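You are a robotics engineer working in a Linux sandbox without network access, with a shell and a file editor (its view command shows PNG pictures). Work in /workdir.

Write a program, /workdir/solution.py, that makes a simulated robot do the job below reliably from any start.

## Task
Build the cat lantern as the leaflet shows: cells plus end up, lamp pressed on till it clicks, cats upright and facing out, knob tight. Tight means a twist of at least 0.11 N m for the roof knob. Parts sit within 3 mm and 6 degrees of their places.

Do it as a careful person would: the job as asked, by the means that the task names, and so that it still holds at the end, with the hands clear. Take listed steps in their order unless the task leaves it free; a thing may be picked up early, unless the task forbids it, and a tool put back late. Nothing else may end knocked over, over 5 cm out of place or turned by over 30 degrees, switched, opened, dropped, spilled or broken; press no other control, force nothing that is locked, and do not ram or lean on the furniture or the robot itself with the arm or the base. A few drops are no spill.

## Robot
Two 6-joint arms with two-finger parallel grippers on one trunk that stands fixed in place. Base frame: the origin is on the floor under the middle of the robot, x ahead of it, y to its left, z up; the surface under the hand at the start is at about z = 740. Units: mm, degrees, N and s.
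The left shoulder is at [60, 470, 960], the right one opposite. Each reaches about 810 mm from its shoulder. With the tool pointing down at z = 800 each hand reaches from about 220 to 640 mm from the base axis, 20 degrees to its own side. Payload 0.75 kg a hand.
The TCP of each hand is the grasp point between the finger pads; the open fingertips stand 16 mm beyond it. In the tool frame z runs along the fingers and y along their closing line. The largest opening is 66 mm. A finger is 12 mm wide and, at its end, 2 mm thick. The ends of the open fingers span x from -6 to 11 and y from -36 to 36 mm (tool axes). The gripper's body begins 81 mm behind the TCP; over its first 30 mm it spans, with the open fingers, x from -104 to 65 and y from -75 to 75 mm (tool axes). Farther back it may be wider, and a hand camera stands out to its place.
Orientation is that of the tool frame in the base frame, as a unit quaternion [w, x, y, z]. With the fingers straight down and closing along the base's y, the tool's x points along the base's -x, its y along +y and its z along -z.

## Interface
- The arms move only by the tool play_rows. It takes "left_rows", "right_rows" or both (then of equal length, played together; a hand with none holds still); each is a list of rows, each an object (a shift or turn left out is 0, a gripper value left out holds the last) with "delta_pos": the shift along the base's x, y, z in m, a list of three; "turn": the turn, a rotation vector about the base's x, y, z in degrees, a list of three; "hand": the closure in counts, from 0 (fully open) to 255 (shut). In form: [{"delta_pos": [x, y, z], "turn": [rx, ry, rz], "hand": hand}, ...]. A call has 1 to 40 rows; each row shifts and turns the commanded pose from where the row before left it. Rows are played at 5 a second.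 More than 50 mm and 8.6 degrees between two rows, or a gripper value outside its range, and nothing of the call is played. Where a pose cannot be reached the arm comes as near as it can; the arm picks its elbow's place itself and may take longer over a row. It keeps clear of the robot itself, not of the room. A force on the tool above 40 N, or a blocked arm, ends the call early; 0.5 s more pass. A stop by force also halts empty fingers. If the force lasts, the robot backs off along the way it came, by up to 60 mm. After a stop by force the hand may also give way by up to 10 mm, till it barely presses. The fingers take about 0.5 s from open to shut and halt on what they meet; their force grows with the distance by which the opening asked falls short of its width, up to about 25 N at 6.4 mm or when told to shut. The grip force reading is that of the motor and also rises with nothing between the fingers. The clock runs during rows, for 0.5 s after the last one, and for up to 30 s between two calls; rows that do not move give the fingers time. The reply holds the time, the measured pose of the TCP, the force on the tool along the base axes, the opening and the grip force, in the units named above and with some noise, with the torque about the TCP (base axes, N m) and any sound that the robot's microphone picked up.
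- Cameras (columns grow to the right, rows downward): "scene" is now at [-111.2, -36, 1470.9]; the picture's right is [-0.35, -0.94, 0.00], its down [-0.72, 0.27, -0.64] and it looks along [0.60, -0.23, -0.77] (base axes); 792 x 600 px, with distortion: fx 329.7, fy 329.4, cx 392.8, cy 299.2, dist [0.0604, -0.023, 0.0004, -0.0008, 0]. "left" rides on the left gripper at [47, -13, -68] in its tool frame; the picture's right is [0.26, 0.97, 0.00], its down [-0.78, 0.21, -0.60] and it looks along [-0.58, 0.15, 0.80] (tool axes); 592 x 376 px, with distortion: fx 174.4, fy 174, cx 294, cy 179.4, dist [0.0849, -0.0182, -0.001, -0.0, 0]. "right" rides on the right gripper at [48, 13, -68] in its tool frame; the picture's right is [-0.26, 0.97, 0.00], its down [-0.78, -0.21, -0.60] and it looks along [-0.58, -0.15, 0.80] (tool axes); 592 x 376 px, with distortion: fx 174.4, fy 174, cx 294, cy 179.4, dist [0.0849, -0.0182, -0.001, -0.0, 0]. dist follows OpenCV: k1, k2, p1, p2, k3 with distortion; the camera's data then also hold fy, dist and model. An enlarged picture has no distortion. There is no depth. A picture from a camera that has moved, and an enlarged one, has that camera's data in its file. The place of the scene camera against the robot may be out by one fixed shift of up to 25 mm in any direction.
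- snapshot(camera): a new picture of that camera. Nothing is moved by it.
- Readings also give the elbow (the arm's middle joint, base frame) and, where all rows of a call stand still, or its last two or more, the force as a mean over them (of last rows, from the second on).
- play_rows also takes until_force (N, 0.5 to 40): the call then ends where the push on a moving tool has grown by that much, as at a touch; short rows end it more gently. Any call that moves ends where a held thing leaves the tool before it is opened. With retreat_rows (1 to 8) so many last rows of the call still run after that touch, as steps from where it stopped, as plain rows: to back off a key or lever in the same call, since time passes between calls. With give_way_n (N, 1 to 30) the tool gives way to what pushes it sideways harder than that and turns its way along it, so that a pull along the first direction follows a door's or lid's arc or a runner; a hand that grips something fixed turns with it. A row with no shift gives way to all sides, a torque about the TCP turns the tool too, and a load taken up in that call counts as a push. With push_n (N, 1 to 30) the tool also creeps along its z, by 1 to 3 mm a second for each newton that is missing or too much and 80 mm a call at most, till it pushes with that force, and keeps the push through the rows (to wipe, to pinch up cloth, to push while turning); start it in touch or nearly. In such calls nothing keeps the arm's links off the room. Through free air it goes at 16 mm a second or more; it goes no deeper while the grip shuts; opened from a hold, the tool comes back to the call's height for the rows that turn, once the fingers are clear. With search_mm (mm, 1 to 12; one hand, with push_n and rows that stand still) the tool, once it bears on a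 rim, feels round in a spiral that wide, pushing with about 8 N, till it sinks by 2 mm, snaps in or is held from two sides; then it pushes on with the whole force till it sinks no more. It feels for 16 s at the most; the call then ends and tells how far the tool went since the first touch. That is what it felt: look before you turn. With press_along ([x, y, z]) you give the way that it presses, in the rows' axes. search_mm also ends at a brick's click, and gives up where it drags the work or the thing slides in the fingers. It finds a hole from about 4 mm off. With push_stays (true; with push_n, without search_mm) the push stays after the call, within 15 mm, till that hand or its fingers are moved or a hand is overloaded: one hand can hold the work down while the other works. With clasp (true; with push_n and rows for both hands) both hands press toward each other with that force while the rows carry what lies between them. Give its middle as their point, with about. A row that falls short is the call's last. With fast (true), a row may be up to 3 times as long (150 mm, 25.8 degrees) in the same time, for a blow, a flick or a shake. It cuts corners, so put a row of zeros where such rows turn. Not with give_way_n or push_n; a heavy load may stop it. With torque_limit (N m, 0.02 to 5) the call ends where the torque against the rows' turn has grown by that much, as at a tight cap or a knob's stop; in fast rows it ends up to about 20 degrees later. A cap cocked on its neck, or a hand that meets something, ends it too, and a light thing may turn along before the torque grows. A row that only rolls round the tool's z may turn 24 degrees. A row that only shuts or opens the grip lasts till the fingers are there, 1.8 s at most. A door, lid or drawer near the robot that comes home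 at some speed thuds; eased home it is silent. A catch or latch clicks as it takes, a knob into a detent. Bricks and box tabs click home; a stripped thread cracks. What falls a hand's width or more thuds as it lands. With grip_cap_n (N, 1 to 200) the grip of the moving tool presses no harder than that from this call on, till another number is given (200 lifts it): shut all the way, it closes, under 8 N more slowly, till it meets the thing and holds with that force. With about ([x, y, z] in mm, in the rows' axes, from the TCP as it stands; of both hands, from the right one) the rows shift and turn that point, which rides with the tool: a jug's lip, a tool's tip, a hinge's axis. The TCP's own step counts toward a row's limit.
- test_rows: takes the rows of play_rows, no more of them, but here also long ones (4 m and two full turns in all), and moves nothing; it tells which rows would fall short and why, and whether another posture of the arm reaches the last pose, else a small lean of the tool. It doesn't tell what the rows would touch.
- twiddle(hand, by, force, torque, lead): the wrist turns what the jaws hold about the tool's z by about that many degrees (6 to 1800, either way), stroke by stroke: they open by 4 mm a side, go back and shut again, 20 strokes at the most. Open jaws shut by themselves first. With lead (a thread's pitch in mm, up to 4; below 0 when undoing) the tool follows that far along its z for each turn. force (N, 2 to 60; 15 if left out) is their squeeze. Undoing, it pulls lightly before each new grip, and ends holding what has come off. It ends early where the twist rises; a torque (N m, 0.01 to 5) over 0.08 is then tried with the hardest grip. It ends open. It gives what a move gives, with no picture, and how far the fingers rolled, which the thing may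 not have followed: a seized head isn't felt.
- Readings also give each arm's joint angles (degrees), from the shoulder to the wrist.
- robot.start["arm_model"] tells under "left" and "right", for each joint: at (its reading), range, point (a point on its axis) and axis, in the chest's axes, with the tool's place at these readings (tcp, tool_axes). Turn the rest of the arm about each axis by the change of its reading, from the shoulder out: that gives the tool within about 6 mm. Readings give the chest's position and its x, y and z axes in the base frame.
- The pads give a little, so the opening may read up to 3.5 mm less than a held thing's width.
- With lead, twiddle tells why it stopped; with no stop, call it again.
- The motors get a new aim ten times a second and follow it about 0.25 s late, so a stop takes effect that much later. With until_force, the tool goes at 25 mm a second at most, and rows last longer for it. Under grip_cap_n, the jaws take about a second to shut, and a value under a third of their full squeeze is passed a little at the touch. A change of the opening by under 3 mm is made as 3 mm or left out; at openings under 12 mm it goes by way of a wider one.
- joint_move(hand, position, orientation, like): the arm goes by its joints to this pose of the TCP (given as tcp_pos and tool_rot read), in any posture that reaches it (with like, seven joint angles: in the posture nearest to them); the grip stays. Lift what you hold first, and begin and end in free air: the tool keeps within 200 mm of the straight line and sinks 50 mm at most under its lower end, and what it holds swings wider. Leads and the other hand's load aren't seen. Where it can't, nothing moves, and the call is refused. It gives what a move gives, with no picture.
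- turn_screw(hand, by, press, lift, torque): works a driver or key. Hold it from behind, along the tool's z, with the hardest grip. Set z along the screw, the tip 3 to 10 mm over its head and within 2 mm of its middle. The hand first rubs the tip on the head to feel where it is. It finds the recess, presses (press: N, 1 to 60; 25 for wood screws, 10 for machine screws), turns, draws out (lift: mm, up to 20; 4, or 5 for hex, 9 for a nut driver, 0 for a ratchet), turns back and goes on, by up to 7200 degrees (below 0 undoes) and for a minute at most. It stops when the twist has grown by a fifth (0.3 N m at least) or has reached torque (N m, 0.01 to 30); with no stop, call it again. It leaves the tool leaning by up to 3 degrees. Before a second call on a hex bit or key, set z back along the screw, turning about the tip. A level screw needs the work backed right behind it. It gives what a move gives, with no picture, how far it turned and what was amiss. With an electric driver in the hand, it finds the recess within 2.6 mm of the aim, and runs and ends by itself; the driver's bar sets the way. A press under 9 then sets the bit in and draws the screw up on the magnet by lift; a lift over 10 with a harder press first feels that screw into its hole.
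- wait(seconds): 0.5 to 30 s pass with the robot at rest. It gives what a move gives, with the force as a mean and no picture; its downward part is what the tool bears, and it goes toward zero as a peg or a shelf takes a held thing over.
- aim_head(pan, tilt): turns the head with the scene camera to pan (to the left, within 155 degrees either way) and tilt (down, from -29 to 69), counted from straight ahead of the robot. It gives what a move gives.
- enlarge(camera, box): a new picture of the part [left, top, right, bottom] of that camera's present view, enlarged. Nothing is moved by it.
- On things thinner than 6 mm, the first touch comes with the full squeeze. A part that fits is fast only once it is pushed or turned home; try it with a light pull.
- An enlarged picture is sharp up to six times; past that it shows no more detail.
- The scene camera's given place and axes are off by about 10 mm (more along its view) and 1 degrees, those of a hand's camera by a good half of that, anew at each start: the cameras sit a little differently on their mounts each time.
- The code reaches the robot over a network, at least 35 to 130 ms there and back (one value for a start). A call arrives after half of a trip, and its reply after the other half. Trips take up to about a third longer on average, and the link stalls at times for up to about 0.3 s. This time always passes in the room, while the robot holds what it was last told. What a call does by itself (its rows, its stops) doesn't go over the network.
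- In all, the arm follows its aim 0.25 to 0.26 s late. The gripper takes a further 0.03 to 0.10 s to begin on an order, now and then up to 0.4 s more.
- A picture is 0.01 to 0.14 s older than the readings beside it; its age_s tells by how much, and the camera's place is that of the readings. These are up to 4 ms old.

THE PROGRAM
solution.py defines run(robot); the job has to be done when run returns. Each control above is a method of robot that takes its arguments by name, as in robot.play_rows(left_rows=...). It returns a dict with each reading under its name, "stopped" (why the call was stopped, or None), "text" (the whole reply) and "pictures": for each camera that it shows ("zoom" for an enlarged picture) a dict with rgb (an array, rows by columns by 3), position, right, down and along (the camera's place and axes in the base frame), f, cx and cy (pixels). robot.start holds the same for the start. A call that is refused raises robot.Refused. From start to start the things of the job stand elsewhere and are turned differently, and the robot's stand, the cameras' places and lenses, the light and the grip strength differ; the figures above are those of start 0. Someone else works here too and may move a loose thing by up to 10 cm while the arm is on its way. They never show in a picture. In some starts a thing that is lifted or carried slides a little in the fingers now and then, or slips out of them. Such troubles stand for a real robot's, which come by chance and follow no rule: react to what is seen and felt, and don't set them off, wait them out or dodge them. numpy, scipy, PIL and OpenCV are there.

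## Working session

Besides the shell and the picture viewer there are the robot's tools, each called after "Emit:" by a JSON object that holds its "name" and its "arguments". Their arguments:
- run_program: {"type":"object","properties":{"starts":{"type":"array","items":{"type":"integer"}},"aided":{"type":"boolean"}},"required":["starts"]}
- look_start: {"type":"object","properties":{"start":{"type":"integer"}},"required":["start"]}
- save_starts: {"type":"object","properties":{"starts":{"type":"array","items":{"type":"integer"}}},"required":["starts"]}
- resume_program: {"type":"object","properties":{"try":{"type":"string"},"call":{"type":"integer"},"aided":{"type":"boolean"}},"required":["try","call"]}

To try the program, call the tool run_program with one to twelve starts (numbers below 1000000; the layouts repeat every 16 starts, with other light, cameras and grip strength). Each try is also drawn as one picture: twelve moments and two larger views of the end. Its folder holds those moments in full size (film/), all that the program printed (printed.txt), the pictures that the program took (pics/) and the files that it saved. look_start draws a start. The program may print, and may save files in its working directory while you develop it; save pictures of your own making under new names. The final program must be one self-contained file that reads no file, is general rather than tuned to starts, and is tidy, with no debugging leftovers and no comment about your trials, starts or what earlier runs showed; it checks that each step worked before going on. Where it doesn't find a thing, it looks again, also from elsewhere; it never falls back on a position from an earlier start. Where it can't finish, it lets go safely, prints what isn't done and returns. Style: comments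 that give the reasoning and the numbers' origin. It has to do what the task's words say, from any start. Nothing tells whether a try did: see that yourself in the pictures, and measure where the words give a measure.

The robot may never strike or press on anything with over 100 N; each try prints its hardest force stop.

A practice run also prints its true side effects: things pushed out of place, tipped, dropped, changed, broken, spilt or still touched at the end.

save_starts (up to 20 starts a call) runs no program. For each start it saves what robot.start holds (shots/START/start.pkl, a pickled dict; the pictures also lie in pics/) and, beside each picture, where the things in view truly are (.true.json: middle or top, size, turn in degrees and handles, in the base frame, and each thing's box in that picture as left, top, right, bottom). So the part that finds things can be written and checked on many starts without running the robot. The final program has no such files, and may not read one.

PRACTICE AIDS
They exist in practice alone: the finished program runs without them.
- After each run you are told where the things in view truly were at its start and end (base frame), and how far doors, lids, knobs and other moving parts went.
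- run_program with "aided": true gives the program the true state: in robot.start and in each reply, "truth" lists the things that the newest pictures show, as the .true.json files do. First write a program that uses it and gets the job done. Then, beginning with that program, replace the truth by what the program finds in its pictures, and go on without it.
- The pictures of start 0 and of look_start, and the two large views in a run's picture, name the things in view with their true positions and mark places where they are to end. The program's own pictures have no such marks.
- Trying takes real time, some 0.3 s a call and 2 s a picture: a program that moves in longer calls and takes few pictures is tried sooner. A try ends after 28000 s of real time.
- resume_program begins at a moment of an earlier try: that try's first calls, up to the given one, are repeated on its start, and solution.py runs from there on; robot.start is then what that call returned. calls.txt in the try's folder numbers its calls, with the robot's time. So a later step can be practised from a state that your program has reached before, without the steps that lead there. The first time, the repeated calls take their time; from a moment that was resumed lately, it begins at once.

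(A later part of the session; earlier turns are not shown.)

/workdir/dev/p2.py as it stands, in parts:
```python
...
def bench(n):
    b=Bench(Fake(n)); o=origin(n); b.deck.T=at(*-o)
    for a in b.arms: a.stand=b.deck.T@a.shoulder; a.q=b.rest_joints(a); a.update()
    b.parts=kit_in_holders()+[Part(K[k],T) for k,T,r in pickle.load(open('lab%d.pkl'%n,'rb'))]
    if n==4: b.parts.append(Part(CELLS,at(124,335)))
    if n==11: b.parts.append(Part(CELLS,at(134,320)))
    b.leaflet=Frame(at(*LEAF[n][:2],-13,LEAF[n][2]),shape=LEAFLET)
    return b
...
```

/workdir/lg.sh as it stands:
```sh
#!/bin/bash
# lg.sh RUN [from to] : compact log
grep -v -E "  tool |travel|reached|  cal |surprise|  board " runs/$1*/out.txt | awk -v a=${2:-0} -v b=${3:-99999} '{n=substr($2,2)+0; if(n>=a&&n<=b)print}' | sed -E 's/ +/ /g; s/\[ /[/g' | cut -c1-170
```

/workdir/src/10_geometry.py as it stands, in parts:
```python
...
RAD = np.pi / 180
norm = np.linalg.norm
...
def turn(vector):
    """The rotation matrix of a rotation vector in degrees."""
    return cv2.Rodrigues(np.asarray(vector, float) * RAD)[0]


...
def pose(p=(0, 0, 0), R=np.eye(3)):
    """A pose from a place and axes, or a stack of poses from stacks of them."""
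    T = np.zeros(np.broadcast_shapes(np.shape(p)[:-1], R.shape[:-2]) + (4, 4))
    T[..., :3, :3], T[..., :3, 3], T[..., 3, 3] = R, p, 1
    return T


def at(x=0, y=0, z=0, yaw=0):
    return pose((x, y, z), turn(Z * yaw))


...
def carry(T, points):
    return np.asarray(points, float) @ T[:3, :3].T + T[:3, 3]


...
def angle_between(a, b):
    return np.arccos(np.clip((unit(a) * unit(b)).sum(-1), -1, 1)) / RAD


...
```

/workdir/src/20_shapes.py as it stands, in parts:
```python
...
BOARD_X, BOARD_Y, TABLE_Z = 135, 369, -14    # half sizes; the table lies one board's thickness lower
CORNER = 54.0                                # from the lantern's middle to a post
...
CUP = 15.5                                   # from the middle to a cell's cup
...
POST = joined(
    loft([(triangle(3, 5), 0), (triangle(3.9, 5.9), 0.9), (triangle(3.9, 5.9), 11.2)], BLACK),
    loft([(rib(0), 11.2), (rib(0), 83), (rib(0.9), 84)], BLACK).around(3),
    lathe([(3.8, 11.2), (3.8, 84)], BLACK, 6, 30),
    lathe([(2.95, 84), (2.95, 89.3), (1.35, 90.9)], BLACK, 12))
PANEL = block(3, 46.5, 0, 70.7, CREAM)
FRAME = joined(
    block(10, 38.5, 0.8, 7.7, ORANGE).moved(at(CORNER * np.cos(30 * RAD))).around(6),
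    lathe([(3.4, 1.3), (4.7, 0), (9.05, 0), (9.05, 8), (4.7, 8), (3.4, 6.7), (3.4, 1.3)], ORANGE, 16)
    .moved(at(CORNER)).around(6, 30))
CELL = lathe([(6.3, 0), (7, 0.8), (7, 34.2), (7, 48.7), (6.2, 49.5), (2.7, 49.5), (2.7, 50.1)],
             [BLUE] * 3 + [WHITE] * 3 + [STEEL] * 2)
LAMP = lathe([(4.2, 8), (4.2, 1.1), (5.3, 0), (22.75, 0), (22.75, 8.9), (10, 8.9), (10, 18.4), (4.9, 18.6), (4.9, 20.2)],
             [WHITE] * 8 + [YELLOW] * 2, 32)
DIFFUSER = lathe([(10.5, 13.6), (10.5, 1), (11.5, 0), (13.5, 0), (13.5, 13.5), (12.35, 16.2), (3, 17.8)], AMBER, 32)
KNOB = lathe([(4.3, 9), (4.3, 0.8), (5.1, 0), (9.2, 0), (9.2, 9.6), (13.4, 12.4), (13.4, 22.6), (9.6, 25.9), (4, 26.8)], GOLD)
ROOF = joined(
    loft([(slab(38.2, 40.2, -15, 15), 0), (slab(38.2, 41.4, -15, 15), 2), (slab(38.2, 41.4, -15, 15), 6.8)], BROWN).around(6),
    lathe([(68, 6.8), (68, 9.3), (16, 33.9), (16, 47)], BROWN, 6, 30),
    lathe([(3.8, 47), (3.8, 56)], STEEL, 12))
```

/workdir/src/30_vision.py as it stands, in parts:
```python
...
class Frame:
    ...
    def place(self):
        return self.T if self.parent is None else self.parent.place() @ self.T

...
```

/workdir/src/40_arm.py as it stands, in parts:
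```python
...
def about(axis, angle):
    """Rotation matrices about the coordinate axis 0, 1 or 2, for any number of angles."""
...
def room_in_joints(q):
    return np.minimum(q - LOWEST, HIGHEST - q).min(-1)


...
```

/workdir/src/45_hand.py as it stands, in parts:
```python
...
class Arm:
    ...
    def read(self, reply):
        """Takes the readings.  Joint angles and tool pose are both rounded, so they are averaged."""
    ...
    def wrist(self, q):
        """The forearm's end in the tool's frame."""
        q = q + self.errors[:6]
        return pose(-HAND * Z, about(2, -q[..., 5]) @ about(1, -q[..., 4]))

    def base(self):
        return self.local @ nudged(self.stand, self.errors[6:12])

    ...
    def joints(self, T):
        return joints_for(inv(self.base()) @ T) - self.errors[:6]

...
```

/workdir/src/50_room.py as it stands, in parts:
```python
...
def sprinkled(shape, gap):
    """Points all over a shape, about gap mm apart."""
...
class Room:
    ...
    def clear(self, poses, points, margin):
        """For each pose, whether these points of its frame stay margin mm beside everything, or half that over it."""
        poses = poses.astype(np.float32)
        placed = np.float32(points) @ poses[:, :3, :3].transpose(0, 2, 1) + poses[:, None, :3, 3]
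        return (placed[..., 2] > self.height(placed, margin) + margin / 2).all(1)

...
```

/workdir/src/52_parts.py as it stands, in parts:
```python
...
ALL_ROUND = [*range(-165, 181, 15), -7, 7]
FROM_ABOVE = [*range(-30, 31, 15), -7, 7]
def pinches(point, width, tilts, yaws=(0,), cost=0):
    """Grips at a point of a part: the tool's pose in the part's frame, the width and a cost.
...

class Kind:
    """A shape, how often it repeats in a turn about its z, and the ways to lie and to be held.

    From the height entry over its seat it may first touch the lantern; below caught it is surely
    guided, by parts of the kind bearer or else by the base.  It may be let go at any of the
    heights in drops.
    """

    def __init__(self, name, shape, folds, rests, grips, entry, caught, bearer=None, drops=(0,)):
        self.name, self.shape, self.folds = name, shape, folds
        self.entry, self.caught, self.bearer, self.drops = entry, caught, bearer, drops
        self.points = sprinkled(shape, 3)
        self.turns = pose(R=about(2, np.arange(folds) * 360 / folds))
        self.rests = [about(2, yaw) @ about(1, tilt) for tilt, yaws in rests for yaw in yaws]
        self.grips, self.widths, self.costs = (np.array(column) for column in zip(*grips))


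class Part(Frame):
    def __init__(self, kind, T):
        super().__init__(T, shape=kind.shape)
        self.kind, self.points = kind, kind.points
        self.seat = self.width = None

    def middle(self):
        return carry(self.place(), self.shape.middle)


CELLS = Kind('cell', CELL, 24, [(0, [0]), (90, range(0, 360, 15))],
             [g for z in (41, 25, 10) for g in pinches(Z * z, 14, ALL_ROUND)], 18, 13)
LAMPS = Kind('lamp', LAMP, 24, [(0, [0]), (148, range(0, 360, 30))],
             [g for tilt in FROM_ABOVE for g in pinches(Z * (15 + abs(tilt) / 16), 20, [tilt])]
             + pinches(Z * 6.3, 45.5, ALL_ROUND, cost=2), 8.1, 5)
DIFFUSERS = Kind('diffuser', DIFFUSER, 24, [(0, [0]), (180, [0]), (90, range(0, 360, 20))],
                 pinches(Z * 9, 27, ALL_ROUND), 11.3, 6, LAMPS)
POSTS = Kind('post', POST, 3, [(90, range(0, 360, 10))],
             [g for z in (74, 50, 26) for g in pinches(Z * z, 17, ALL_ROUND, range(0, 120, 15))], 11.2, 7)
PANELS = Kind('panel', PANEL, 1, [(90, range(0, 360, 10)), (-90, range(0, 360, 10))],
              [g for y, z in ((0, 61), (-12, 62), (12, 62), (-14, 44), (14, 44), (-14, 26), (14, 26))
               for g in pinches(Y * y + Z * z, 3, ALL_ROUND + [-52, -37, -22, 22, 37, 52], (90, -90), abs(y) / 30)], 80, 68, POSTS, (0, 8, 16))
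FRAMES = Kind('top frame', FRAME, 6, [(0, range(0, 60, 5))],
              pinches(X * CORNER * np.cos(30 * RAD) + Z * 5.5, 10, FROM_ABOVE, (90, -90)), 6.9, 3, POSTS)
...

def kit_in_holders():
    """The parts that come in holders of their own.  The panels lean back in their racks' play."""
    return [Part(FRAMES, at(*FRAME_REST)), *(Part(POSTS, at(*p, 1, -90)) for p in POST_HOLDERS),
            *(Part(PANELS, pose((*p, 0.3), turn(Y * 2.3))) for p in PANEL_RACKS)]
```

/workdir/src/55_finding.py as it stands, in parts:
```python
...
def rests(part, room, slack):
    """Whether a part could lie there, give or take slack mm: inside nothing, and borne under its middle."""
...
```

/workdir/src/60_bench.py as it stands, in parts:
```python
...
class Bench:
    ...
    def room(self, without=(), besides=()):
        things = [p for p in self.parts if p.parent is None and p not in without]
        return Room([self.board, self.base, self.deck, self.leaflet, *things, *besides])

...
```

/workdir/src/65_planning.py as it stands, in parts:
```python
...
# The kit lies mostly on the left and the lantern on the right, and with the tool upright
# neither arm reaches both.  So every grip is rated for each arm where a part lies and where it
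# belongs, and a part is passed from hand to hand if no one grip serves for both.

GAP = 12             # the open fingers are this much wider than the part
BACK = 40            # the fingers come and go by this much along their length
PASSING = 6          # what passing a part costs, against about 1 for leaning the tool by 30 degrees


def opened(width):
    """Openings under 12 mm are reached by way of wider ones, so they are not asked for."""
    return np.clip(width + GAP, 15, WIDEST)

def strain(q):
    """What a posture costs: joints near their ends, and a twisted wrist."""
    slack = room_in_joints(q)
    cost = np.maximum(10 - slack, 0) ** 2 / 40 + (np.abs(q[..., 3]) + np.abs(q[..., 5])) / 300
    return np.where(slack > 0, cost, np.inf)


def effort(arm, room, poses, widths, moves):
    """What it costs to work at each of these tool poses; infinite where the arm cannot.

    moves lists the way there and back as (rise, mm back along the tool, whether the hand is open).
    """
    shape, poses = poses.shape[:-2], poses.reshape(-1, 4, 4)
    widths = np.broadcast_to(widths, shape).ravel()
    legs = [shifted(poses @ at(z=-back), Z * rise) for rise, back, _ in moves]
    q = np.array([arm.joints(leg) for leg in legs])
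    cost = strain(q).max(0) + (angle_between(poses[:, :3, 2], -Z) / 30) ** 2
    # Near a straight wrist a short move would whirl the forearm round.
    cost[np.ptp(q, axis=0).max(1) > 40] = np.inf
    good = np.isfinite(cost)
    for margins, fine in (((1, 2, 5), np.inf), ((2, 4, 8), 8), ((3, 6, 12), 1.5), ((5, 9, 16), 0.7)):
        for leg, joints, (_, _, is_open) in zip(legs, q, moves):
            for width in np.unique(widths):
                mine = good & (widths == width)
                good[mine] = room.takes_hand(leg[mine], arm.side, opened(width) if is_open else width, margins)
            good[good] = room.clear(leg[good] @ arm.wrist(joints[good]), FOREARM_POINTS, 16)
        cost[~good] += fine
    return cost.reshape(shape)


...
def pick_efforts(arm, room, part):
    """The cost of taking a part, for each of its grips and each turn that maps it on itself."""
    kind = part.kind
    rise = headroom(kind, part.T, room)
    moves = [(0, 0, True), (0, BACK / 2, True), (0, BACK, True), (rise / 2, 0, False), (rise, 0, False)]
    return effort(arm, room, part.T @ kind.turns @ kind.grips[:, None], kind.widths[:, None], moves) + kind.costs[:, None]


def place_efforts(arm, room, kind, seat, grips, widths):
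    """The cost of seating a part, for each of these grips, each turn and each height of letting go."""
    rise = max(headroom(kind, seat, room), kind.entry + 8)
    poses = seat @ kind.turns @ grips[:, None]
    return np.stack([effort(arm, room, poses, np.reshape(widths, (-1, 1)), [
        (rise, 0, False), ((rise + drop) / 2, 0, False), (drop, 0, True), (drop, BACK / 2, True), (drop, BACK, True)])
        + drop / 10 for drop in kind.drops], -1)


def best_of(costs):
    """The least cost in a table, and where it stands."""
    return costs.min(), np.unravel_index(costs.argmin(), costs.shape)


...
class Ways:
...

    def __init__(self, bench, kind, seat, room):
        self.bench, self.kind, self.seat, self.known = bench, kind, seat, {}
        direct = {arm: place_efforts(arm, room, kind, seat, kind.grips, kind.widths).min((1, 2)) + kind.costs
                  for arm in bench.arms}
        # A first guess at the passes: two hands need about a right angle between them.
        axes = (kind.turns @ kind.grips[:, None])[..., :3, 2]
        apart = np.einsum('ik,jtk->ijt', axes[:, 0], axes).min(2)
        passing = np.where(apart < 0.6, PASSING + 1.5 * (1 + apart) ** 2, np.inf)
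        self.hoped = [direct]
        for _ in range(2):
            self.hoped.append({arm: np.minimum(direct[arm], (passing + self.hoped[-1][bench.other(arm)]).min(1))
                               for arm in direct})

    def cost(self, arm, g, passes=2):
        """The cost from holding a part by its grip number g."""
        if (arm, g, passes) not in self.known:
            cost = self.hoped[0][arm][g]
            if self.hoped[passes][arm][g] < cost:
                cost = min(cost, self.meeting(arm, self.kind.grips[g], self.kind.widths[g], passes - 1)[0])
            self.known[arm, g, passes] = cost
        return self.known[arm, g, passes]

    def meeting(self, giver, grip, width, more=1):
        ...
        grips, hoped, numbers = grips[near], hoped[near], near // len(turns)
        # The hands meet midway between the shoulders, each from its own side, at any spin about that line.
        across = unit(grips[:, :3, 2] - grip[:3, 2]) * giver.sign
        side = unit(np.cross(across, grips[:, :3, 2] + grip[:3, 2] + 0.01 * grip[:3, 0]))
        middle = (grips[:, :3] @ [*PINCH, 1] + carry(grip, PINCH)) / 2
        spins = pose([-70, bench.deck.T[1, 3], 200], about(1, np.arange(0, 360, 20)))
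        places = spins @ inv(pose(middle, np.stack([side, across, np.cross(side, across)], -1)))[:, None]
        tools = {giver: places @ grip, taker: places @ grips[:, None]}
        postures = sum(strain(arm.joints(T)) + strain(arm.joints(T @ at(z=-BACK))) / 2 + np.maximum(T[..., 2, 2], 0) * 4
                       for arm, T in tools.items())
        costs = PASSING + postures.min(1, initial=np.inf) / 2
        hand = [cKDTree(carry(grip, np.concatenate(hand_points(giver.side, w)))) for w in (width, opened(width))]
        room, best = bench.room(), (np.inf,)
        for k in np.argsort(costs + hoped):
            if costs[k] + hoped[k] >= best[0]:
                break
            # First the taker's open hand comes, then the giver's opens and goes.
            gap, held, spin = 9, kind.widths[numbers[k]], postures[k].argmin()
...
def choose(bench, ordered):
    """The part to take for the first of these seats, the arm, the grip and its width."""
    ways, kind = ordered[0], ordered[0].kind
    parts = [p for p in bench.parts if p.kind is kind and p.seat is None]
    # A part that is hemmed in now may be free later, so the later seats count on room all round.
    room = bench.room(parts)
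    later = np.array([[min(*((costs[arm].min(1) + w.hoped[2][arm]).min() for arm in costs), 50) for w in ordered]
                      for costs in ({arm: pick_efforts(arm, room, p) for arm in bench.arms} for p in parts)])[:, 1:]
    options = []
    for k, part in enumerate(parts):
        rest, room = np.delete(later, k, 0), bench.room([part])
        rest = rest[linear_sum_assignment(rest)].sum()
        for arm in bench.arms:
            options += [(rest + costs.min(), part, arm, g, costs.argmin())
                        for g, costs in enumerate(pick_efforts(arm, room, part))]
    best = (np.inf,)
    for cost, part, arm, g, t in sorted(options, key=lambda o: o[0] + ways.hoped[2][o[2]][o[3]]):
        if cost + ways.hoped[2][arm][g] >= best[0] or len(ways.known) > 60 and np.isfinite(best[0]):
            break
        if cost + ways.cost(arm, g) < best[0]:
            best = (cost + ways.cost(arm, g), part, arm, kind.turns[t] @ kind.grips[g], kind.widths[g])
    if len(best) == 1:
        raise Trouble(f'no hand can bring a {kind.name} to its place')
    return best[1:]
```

```bash
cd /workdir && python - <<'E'
import re
def sub(f,a,b,n=1):
    s=open(f).read(); assert s.count(a)>=1,(f,a); open(f,'w').write(s.replace(a,b) if n==0 else s.replace(a,b,n))

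# ---- parts
f='src/52_parts.py'
s=open(f).read()
a=s.index('class Kind:'); b=s.index('def kit_in_holders')
s=s[:a]+'''class Kind:
    """A shape, how often it repeats in a turn about its z, and the ways to lie and to be held.

    From the height entry over its seat it may first touch the lantern; below caught it is surely
    guided, by parts of the kind bearer or else by the base.  Let go, it stays proud mm over its
    seat; it may be let go at any of the heights in drops over that.
    """

    def __init__(self, name, shape, folds, rests, grips, entry, caught, bearer=None, proud=0, drops=(0,)):
        self.name, self.shape, self.folds = name, shape, folds
        self.entry, self.caught, self.bearer, self.proud, self.drops = entry, caught, bearer, proud, drops
        self.points = sprinkled(shape, 3)
        self.turns = pose(R=about(2, np.arange(folds) * 360 / folds))
        self.rests = [about(2, yaw) @ about(1, tilt) for tilt, yaws in rests for yaw in yaws]
        self.stands = rests[0][0] == 0
        self.grips, self.widths, self.costs = (np.array(column) for column in zip(*grips))


class Part(Frame):
    """A part; it is astray once it has left the place where it was laid out, till it has a seat."""

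    def __init__(self, kind, T):
        super().__init__(T, shape=kind.shape)
        self.kind, self.points = kind, kind.points
        self.seat, self.width, self.astray = None, None, False

    def middle(self):
        return carry(self.place(), self.shape.middle)


CELLS = Kind('cell', CELL, 24, [(0, [0]), (90, range(0, 360, 15))],
             [g for z in (41, 25, 10) for g in pinches(Z * z, 14, ALL_ROUND)], 18, 14.2)
LAMPS = Kind('lamp', LAMP, 24, [(0, [0]), (148, range(0, 360, 30))],
             [g for tilt in FROM_ABOVE for g in pinches(Z * (15 + abs(tilt) / 16), 20, [tilt])]
             + pinches(Z * 6.3, 45.5, ALL_ROUND, cost=2), 8.1, 4.4, proud=2.2)
DIFFUSERS = Kind('diffuser', DIFFUSER, 24, [(0, [0]), (180, [0]), (90, range(0, 360, 20))],
                 pinches(Z * 9, 27, ALL_ROUND), 11.3, 6.5, LAMPS)
POSTS = Kind('post', POST, 3, [(90, range(0, 360, 10))],
             [g for z in (74, 50, 26) for g in pinches(Z * z, 17, ALL_ROUND, range(0, 120, 15))], 12, 7.9)
PANELS = Kind('panel', PANEL, 1, [(90, range(0, 360, 10)), (-90, range(0, 360, 10))],
              [g for y, z in ((0, 61), (-12, 62), (12, 62), (-14, 44), (14, 44), (-14, 26), (14, 26))
               for g in pinches(Y * y + Z * z, 3, ALL_ROUND + [-52, -37, -22, 22, 37, 52], (90, -90), abs(y) / 30)],
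              79.1, 69, POSTS, drops=(0, 8, 16))
FRAMES = Kind('top frame', FRAME, 6, [(0, range(0, 60, 5))],
              pinches(X * CORNER * np.cos(30 * RAD) + Z * 5.5, 10, FROM_ABOVE, (90, -90)), 7, 2.5, POSTS)
ROOFS = Kind('roof', ROOF, 6, [(0, range(0, 60, 5))], pinches(Z * 41.5, 27.7, FROM_ABOVE, [30]), 6.5, 2.8, FRAMES)
KNOBS = Kind('knob', KNOB, 24, [(0, [0]), (180, [0]), (90, range(0, 360, 20)), (68, range(0, 360, 20))],
             pinches(Z * 17.5, 26.8, ALL_ROUND), 9, 8.4, ROOFS, proud=7.2)

# The leaflet's steps: the parts' poses in the finished lantern.  A panel's cat is on its -x face.
STEPS = [(CELLS, [at(yaw=120 * k) @ at(CUP, 0, 8.5) for k in range(3)]),
         (LAMPS, [at(z=58.5)]),
         (DIFFUSERS, [at(z=67.4)]),
         (POSTS, [at(yaw=30 + 60 * k) @ at(CORNER, 0, 8.6) for k in range(6)]),
         (PANELS, [at(yaw=60 * k) @ at(CORNER * np.cos(30 * RAD), 0, 20.4, 180) for k in range(6)]),
         (FRAMES, [at(z=92.5)]),
         (ROOFS, [at(z=93.7)]),
         (KNOBS, [at(z=140.7)])]


'''+s[b:]
open(f,'w').write(s)

# ---- planning
f='src/65_planning.py'
sub(f,'''# neither arm reaches both.  So every grip is rated for each arm where a part lies and where it
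# belongs, and a part is passed from hand to hand if no one grip serves for both.''',
'''# neither arm reaches both.  So every grip is rated for each arm where a part lies and where it
# belongs.  If no one grip serves for both, the part is set down on the way and taken anew, or
# passed from hand to hand.''')
sub(f,'''tool by 30 degrees

''','''tool by 30 degrees
RELAY = 3.5          # what setting it down and taking it anew costs
LEAD = 1.25          # the pitch of the knob's thread, as on any M8 stud

''')
sub(f,'''def strain(q):
    """What a posture costs: joints near their ends, and a twisted wrist."""
    slack = room_in_joints(q)
    cost = np.maximum(10 - slack, 0) ** 2 / 40 + (np.abs(q[..., 3]) + np.abs(q[..., 5])) / 300
    return np.where(slack > 0, cost, np.inf)
''','''def strain(arm, q):
    """What a posture costs: joints near their ends, a twisted wrist, and having failed in it before.

    As the elbow straightens from about 58 degrees, the soft joints hold the tool ever less well.
    """
    slack = room_in_joints(q)
    cost = (np.maximum(10 - slack, 0) ** 2 / 40 + np.maximum(58 - q[..., 2], 0) ** 2 / 70
            + (np.abs(q[..., 3]) + np.abs(q[..., 5])) / 300
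            + sum(4 * (np.abs(q - failed).max(-1) < 15) for failed in arm.shunned))
    return np.where(slack > 0, cost, np.inf)
''')
sub(f,'cost = strain(q).max(0)','cost = strain(arm, q).max(0)')
sub(f,'''    return np.stack([effort(arm, room, poses, np.reshape(widths, (-1, 1)), [
        (rise, 0, False), ((rise + drop) / 2, 0, False), (drop, 0, True), (drop, BACK / 2, True), (drop, BACK, True)])
        + drop / 10 for drop in kind.drops], -1)
''','''    return np.stack([effort(arm, room, poses, np.reshape(widths, (-1, 1)), letting_down(rise, kind.proud + drop))
                     + drop / 10 for drop in kind.drops], -1)


def parking(bench, kind):
    """Two free spots on the board where a part can stand, as near to both shoulders as may be."""
    x, y = np.array([BOARD_X, BOARD_Y]) - 6 - kind.shape.high[:2].max()
    spots = np.array([at(a, b) for a in np.arange(-x, x, 15) for b in np.arange(-y, y, 15)])
    spots = spots[bench.room().clear(spots, kind.points * [1, 1, 0] + Z * 11, 20)]
    found = []
    for spot in sorted(spots, key=lambda T: max(norm((T - arm.stand)[:2, 3]) for arm in bench.arms)):
        if len(found) < 2 and all(norm(spot - other) > 60 for other in found):
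            found.append(spot)
    return found
''')
sub(f,'''def place_efforts(''','''def letting_down(rise, drop):
    return [(rise, 0, False), ((rise + drop) / 2, 0, False), (drop, 0, True), (drop, BACK / 2, True), (drop, BACK, True)]


def place_efforts(''')
sub(f,'''    def __init__(self, bench, kind, seat, room):
        self.bench, self.kind, self.seat, self.known = bench, kind, seat, {}
        direct = {arm: place_efforts(arm, room, kind, seat, kind.grips, kind.widths).min((1, 2)) + kind.costs
                  for arm in bench.arms}
''','''    def __init__(self, bench, kind, seat, room, spots=()):
        self.bench, self.kind, self.seat, self.room, self.known = bench, kind, seat, room, {}
        direct = {arm: place_efforts(arm, room, kind, seat, kind.grips, kind.widths).min((1, 2)) + kind.costs
                  for arm in bench.arms}
        self.spots = spots
        self.onward = [RELAY + min((pick_efforts(arm, room, Part(kind, spot)).min(1) + direct[arm]).min() for arm in direct)
                       for spot in spots]
        for arm in direct:
            relayed = self.relay(arm, kind.grips, kind.widths).min((0, 2), initial=np.inf)
            direct[arm] = np.minimum(direct[arm], relayed + kind.costs)
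''')
sub(f,'''    def cost(self, arm, g, passes=2):''','''    def relay(self, arm, grips, widths):
        """The cost of going on by way of each spot, for each of these grips and each turn."""
        costs = [effort(arm, self.room, spot @ self.kind.turns @ grips[:, None], np.reshape(widths, (-1, 1)),
                        letting_down(25, 0)) + onward for spot, onward in zip(self.spots, self.onward)]
        return np.reshape(costs, (-1, len(grips), self.kind.folds))

    def cost(self, arm, g, passes=2):''')
sub(f,'''        postures = sum(strain(arm.joints(T)) + strain(arm.joints(T @ at(z=-BACK))) / 2 + np.maximum(T[..., 2, 2], 0) * 4
                       for arm, T in tools.items())''','''        postures = sum(strain(arm, arm.joints(T)) + strain(arm, arm.joints(T @ at(z=-BACK))) / 2
                       + np.maximum(T[..., 2, 2], 0) * 4 for arm, T in tools.items())''')
sub(f,'''    return costs.min(), np.unravel_index(costs.argmin(), costs.shape)''','''    return (costs.min(), np.unravel_index(costs.argmin(), costs.shape)) if costs.size else (np.inf, None)''')
sub(f,'''    parts = [p for p in bench.parts if p.kind is kind and p.seat is None]
    # A part that''','''    parts = [p for p in bench.parts if p.kind is kind and p.seat is None]
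    parts = [p for p in parts if p.astray] or parts
    # A part that''')
s=open(f).read()
s+='''

def stroke(arm, axis, T, way):
    """Joint readings that take the tool from a pose round the knob's axis, as far as the arm works well.

    way is -1 to screw the knob on (clockwise from above) and 1 to undo it.
    """
    angles = np.arange(0, 321, 8) * way
    q = arm.joints(pose(axis + Z * angles[:, None] * LEAD / 360, about(2, angles)) @ pose(-axis) @ T)
    good = (room_in_joints(q) > 5) & (q[:, 2] > 42) & np.r_[True, np.abs(np.diff(q, axis=0)).max(1) < 20]
    return q[1:np.argmin(np.r_[good, False])]


def best_stroke(bench, knob, way):
    """The arm and the grip that turn the knob farthest.  Where the upright tool is out of reach, it leans."""
    def merit(arm, grip):
        T = knob.T @ grip
        return (len(stroke(arm, knob.T[:3, 3], T, way)) - angle_between(T[:3, 2], -Z) / 4
                - strain(arm, arm.joints(T @ at(z=-BACK))) / 4)

    grips = pinches(Z * 17.5, 0, (0, -8, 8, -16, 16, -25, 25), range(0, 360, 10))
    return max(((arm, grip) for arm in bench.arms for grip, _, _ in grips), key=lambda option: merit(*option))
'''
open(f,'w').write(s)
E
python dev/replay.py 2>&1 | tail -3; cat dev/replay.py; ls runs/013_start24; ./lg.sh 013_start24 740 800
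```

```text
    d=glob.glob('/workdir/runs/'+sys.argv[1])[0]
                                 ~~~~~~~~^^^
IndexError: list index out of range
# replay.py RUN : reruns runs/RUN/solution.py on its log, and saves states.pkl at each fill
import sys,glob,pickle,re,os,cv2
d=glob.glob('/workdir/runs/'+sys.argv[1])[0]
src=open(d+'/solution.py').read().split('# ---- dev harness')[0]
exec(src); exec(open('/workdir/dev/state.py').read()); ALL=[]
def dbg(*a): pass
def keep(*a): pass
L=pickle.load(open(d+'/log.pkl','rb')); files=sorted(glob.glob(d+'/pics/*_zoom.png'),key=lambda f:int(f.split('/')[-1].split('_')[0]))
class R:
    start=L[0][2]; n=0; k=0; Refused=KeyError
    def __getattr__(s,name):
        def g(**k):
            s.n+=1; nm,kk,r=L[s.n]
            if nm!=name or (name=='enlarge' and k!=kk): print('differs at',s.n,k,kk)
            assert nm==name
            if name=='enlarge': r['pictures']['zoom']['rgb']=cv2.imread(files[s.k])[...,::-1].copy(); s.k+=1
            return r
        return g
r=R(); S={}; fill=Builder.fill
def f(self,o): S[r.n]=dump_state(self.bench); pickle.dump(S,open(d+'/states.pkl','wb')); fill(self,o)
Builder.fill=f
try: run(r)
finally: print(sorted(S))
calls.txt
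film
film.png
log.pkl
o0006_1.jpg
o0008_2.jpg
o0010_3.jpg
o0012_4.jpg
o0014_5.jpg
o0016_6.jpg
o0019_7.jpg
o0021_8.jpg
o0023_9.jpg
o0025_10.jpg
o0027_11.jpg
o0029_12.jpg
o0062_13.jpg
o0062_14.jpg
o0073_15.jpg
o0073_16.jpg
o0079_17.jpg
o0079_18.jpg
o0079_19.jpg
o0086_20.jpg
o0086_21.jpg
o0086_22.jpg
o0093_23.jpg
o0093_24.jpg
o0093_25.jpg
o0100_26.jpg
o0100_27.jpg
o0100_28.jpg
o0108_29.jpg
o0108_30.jpg
o0114_31.jpg
o0114_32.jpg
o0123_33.jpg
o0123_34.jpg
o0129_35.jpg
o0129_36.jpg
o0138_37.jpg
o0138_38.jpg
o0144_39.jpg
o0144_40.jpg
o0150_41.jpg
o0150_42.jpg
o0150_43.jpg
o0158_44.jpg
o0158_45.jpg
o0165_46.jpg
o0165_47.jpg
o0176_48.jpg
o0176_49.jpg
o0182_50.jpg
o0182_51.jpg
o0191_52.jpg
o0191_53.jpg
o0197_54.jpg
o0197_55.jpg
o0203_56.jpg
o0203_57.jpg
o0203_58.jpg
o0211_59.jpg
o0211_60.jpg
o0217_61.jpg
o0217_62.jpg
o0226_63.jpg
o0226_64.jpg
o0232_65.jpg
o0232_66.jpg
o0232_67.jpg
o0240_68.jpg
o0240_69.jpg
o0246_70.jpg
o0246_71.jpg
o0258_72.jpg
o0258_73.jpg
o0264_74.jpg
o0264_75.jpg
o0269_76.jpg
o0269_77.jpg
o0278_78.jpg
o0278_79.jpg
o0284_80.jpg
o0284_81.jpg
o0284_82.jpg
o0292_83.jpg
o0292_84.jpg
o0299_85.jpg
o0299_86.jpg
o0304_87.jpg
o0304_88.jpg
o0313_89.jpg
o0313_90.jpg
o0319_91.jpg
o0319_92.jpg
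o0319_93.jpg
o0327_94.jpg
o0327_95.jpg
o0333_96.jpg
o0333_97.jpg
o0344_98.jpg
o0344_99.jpg
o0350_100.jpg
o0350_101.jpg
o0350_102.jpg
o0358_103.jpg
o0358_104.jpg
o0365_105.jpg
o0365_106.jpg
o0376_107.jpg
o0376_108.jpg
o0382_109.jpg
o0382_110.jpg
o0382_111.jpg
o0390_112.jpg
o0390_113.jpg
o0396_114.jpg
o0396_115.jpg
o0401_116.jpg
o0401_117.jpg
o0411_118.jpg
o0411_119.jpg
o0417_120.jpg
o0417_121.jpg
o0417_122.jpg
o0424_123.jpg
o0424_124.jpg
o0424_125.jpg
o0432_126.jpg
o0432_127.jpg
o0439_128.jpg
o0439_129.jpg
o0450_130.jpg
o0450_131.jpg
o0456_132.jpg
o0456_133.jpg
o0456_134.jpg
o0464_135.jpg
o0464_136.jpg
o0470_137.jpg
o0470_138.jpg
o0475_139.jpg
o0475_140.jpg
o0484_141.jpg
o0484_142.jpg
o0490_143.jpg
o0490_144.jpg
o0490_145.jpg
o0497_146.jpg
o0497_147.jpg
o0497_148.jpg
o0504_149.jpg
o0504_150.jpg
o0504_151.jpg
o0511_152.jpg
o0511_153.jpg
o0511_154.jpg
o0519_155.jpg
o0519_156.jpg
o0525_157.jpg
o0525_158.jpg
o0535_159.jpg
o0535_160.jpg
o0541_161.jpg
o0541_162.jpg
o0541_163.jpg
o0548_164.jpg
o0548_165.jpg
o0548_166.jpg
o0555_167.jpg
o0555_168.jpg
o0555_169.jpg
o0562_170.jpg
o0562_171.jpg
o0562_172.jpg
o0569_173.jpg
o0569_174.jpg
o0569_175.jpg
o0576_176.jpg
o0576_177.jpg
o0576_178.jpg
o0582_179.jpg
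o0582_180.jpg
o0588_181.jpg
o0588_182.jpg
o0588_183.jpg
o0598_184.jpg
o0598_185.jpg
o0604_186.jpg
o0604_187.jpg
o0609_188.jpg
o0609_189.jpg
o0620_190.jpg
o0620_191.jpg
o0626_192.jpg
o0626_193.jpg
o0626_194.jpg
o0633_195.jpg
o0633_196.jpg
o0633_197.jpg
o0640_198.jpg
o0640_199.jpg
o0640_200.jpg
o0647_201.jpg
o0647_202.jpg
o0647_203.jpg
o0654_204.jpg
o0654_205.jpg
o0654_206.jpg
o0661_207.jpg
o0661_208.jpg
o0661_209.jpg
o0667_210.jpg
o0667_211.jpg
o0673_212.jpg
o0673_213.jpg
o0673_214.jpg
o0680_215.jpg
o0680_216.jpg
o0680_217.jpg
o0687_218.jpg
o0687_219.jpg
o0687_220.jpg
o0695_221.jpg
o0695_222.jpg
o0702_223.jpg
o0702_224.jpg
o0707_225.jpg
o0707_226.jpg
o0718_227.jpg
o0718_228.jpg
o0724_229.jpg
o0724_230.jpg
o0724_231.jpg
o0731_232.jpg
o0731_233.jpg
o0731_234.jpg
o0742_235.jpg
o0742_236.jpg
o0748_237.jpg
o0748_238.jpg
o0753_239.jpg
o0753_240.jpg
o0762_241.jpg
o0762_242.jpg
o0768_243.jpg
o0768_244.jpg
o0774_245.jpg
o0774_246.jpg
o0780_247.jpg
o0780_248.jpg
o0786_249.jpg
o0786_250.jpg
out.txt
pics
printed.txt
solution.py
 956.5 #742 measure panel [(0.9, 198), (0.67, 9)] [0.44 0.57 -1.9 0.07 0.05 0.13]
 956.5 #742 SEATED panel [0.34 1.31 0.76 0.07 0.05 -1.09]
 956.5 #742 CHOSE panel [-6.38 325. 35.62] left tilt 45.00 [0. 0. 61.]
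 964.7 #748 measure panel [(0.96, 236), (0.93, 138)] [-0.17 0.37 -0.69 0.06 2.79 0.18]
 967.2 #753 measure panel [(0.92, 233), (0.9, 143)] [-0.08 -0.09 0.13 -0.04 -0.08 -0.09]
 973.5 #756 gripped panel 1.80 [0.01 -0.32 -0.82 0.02 0.02 -0.12] [7.9 -8.3 0.1]
 975.5 #757 bring left inf 0 18.78
 986.3 #762 measure panel [(0.94, 179), (0.92, 224)] [-0. 0.76 0.16 -0.25 0.26 -0.35]
 988.5 #763 TROUBLE no clear way for the right arm
 988.5 #763 bring left inf 0 18.78
 991.0 #768 measure panel [(0.97, 186), (0.95, 225)] [-0.25 -0.71 0.53 0.1 0.11 0.04]
 993.0 #769 TROUBLE no clear way for the right arm
 993.0 #769 bring left inf 0 18.78
 995.4 #774 measure panel [(0.97, 183), (0.94, 221)] [-0.06 -0.11 -0.1 -0.08 0.06 -0. ]
 997.3 #775 TROUBLE no clear way for the right arm
 997.3 #775 bring left inf 0 18.78
 999.9 #780 measure panel [(0.97, 182), (0.92, 222)] [0.01 0.09 -0.12 0.03 -0. 0.02]
1001.9 #781 TROUBLE no clear way for the right arm
1001.9 #781 bring left inf 0 18.78
1004.2 #786 measure panel [(0.98, 182), (0.93, 222)] [-0.03 -0.09 0.2 -0.09 -0.01 -0.03]
1006.3 #787 TROUBLE no clear way for the right arm
1006.3 #787 GAVE UP no clear way for the right arm
1006.3 #787 END real 1732 cpu 212
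```

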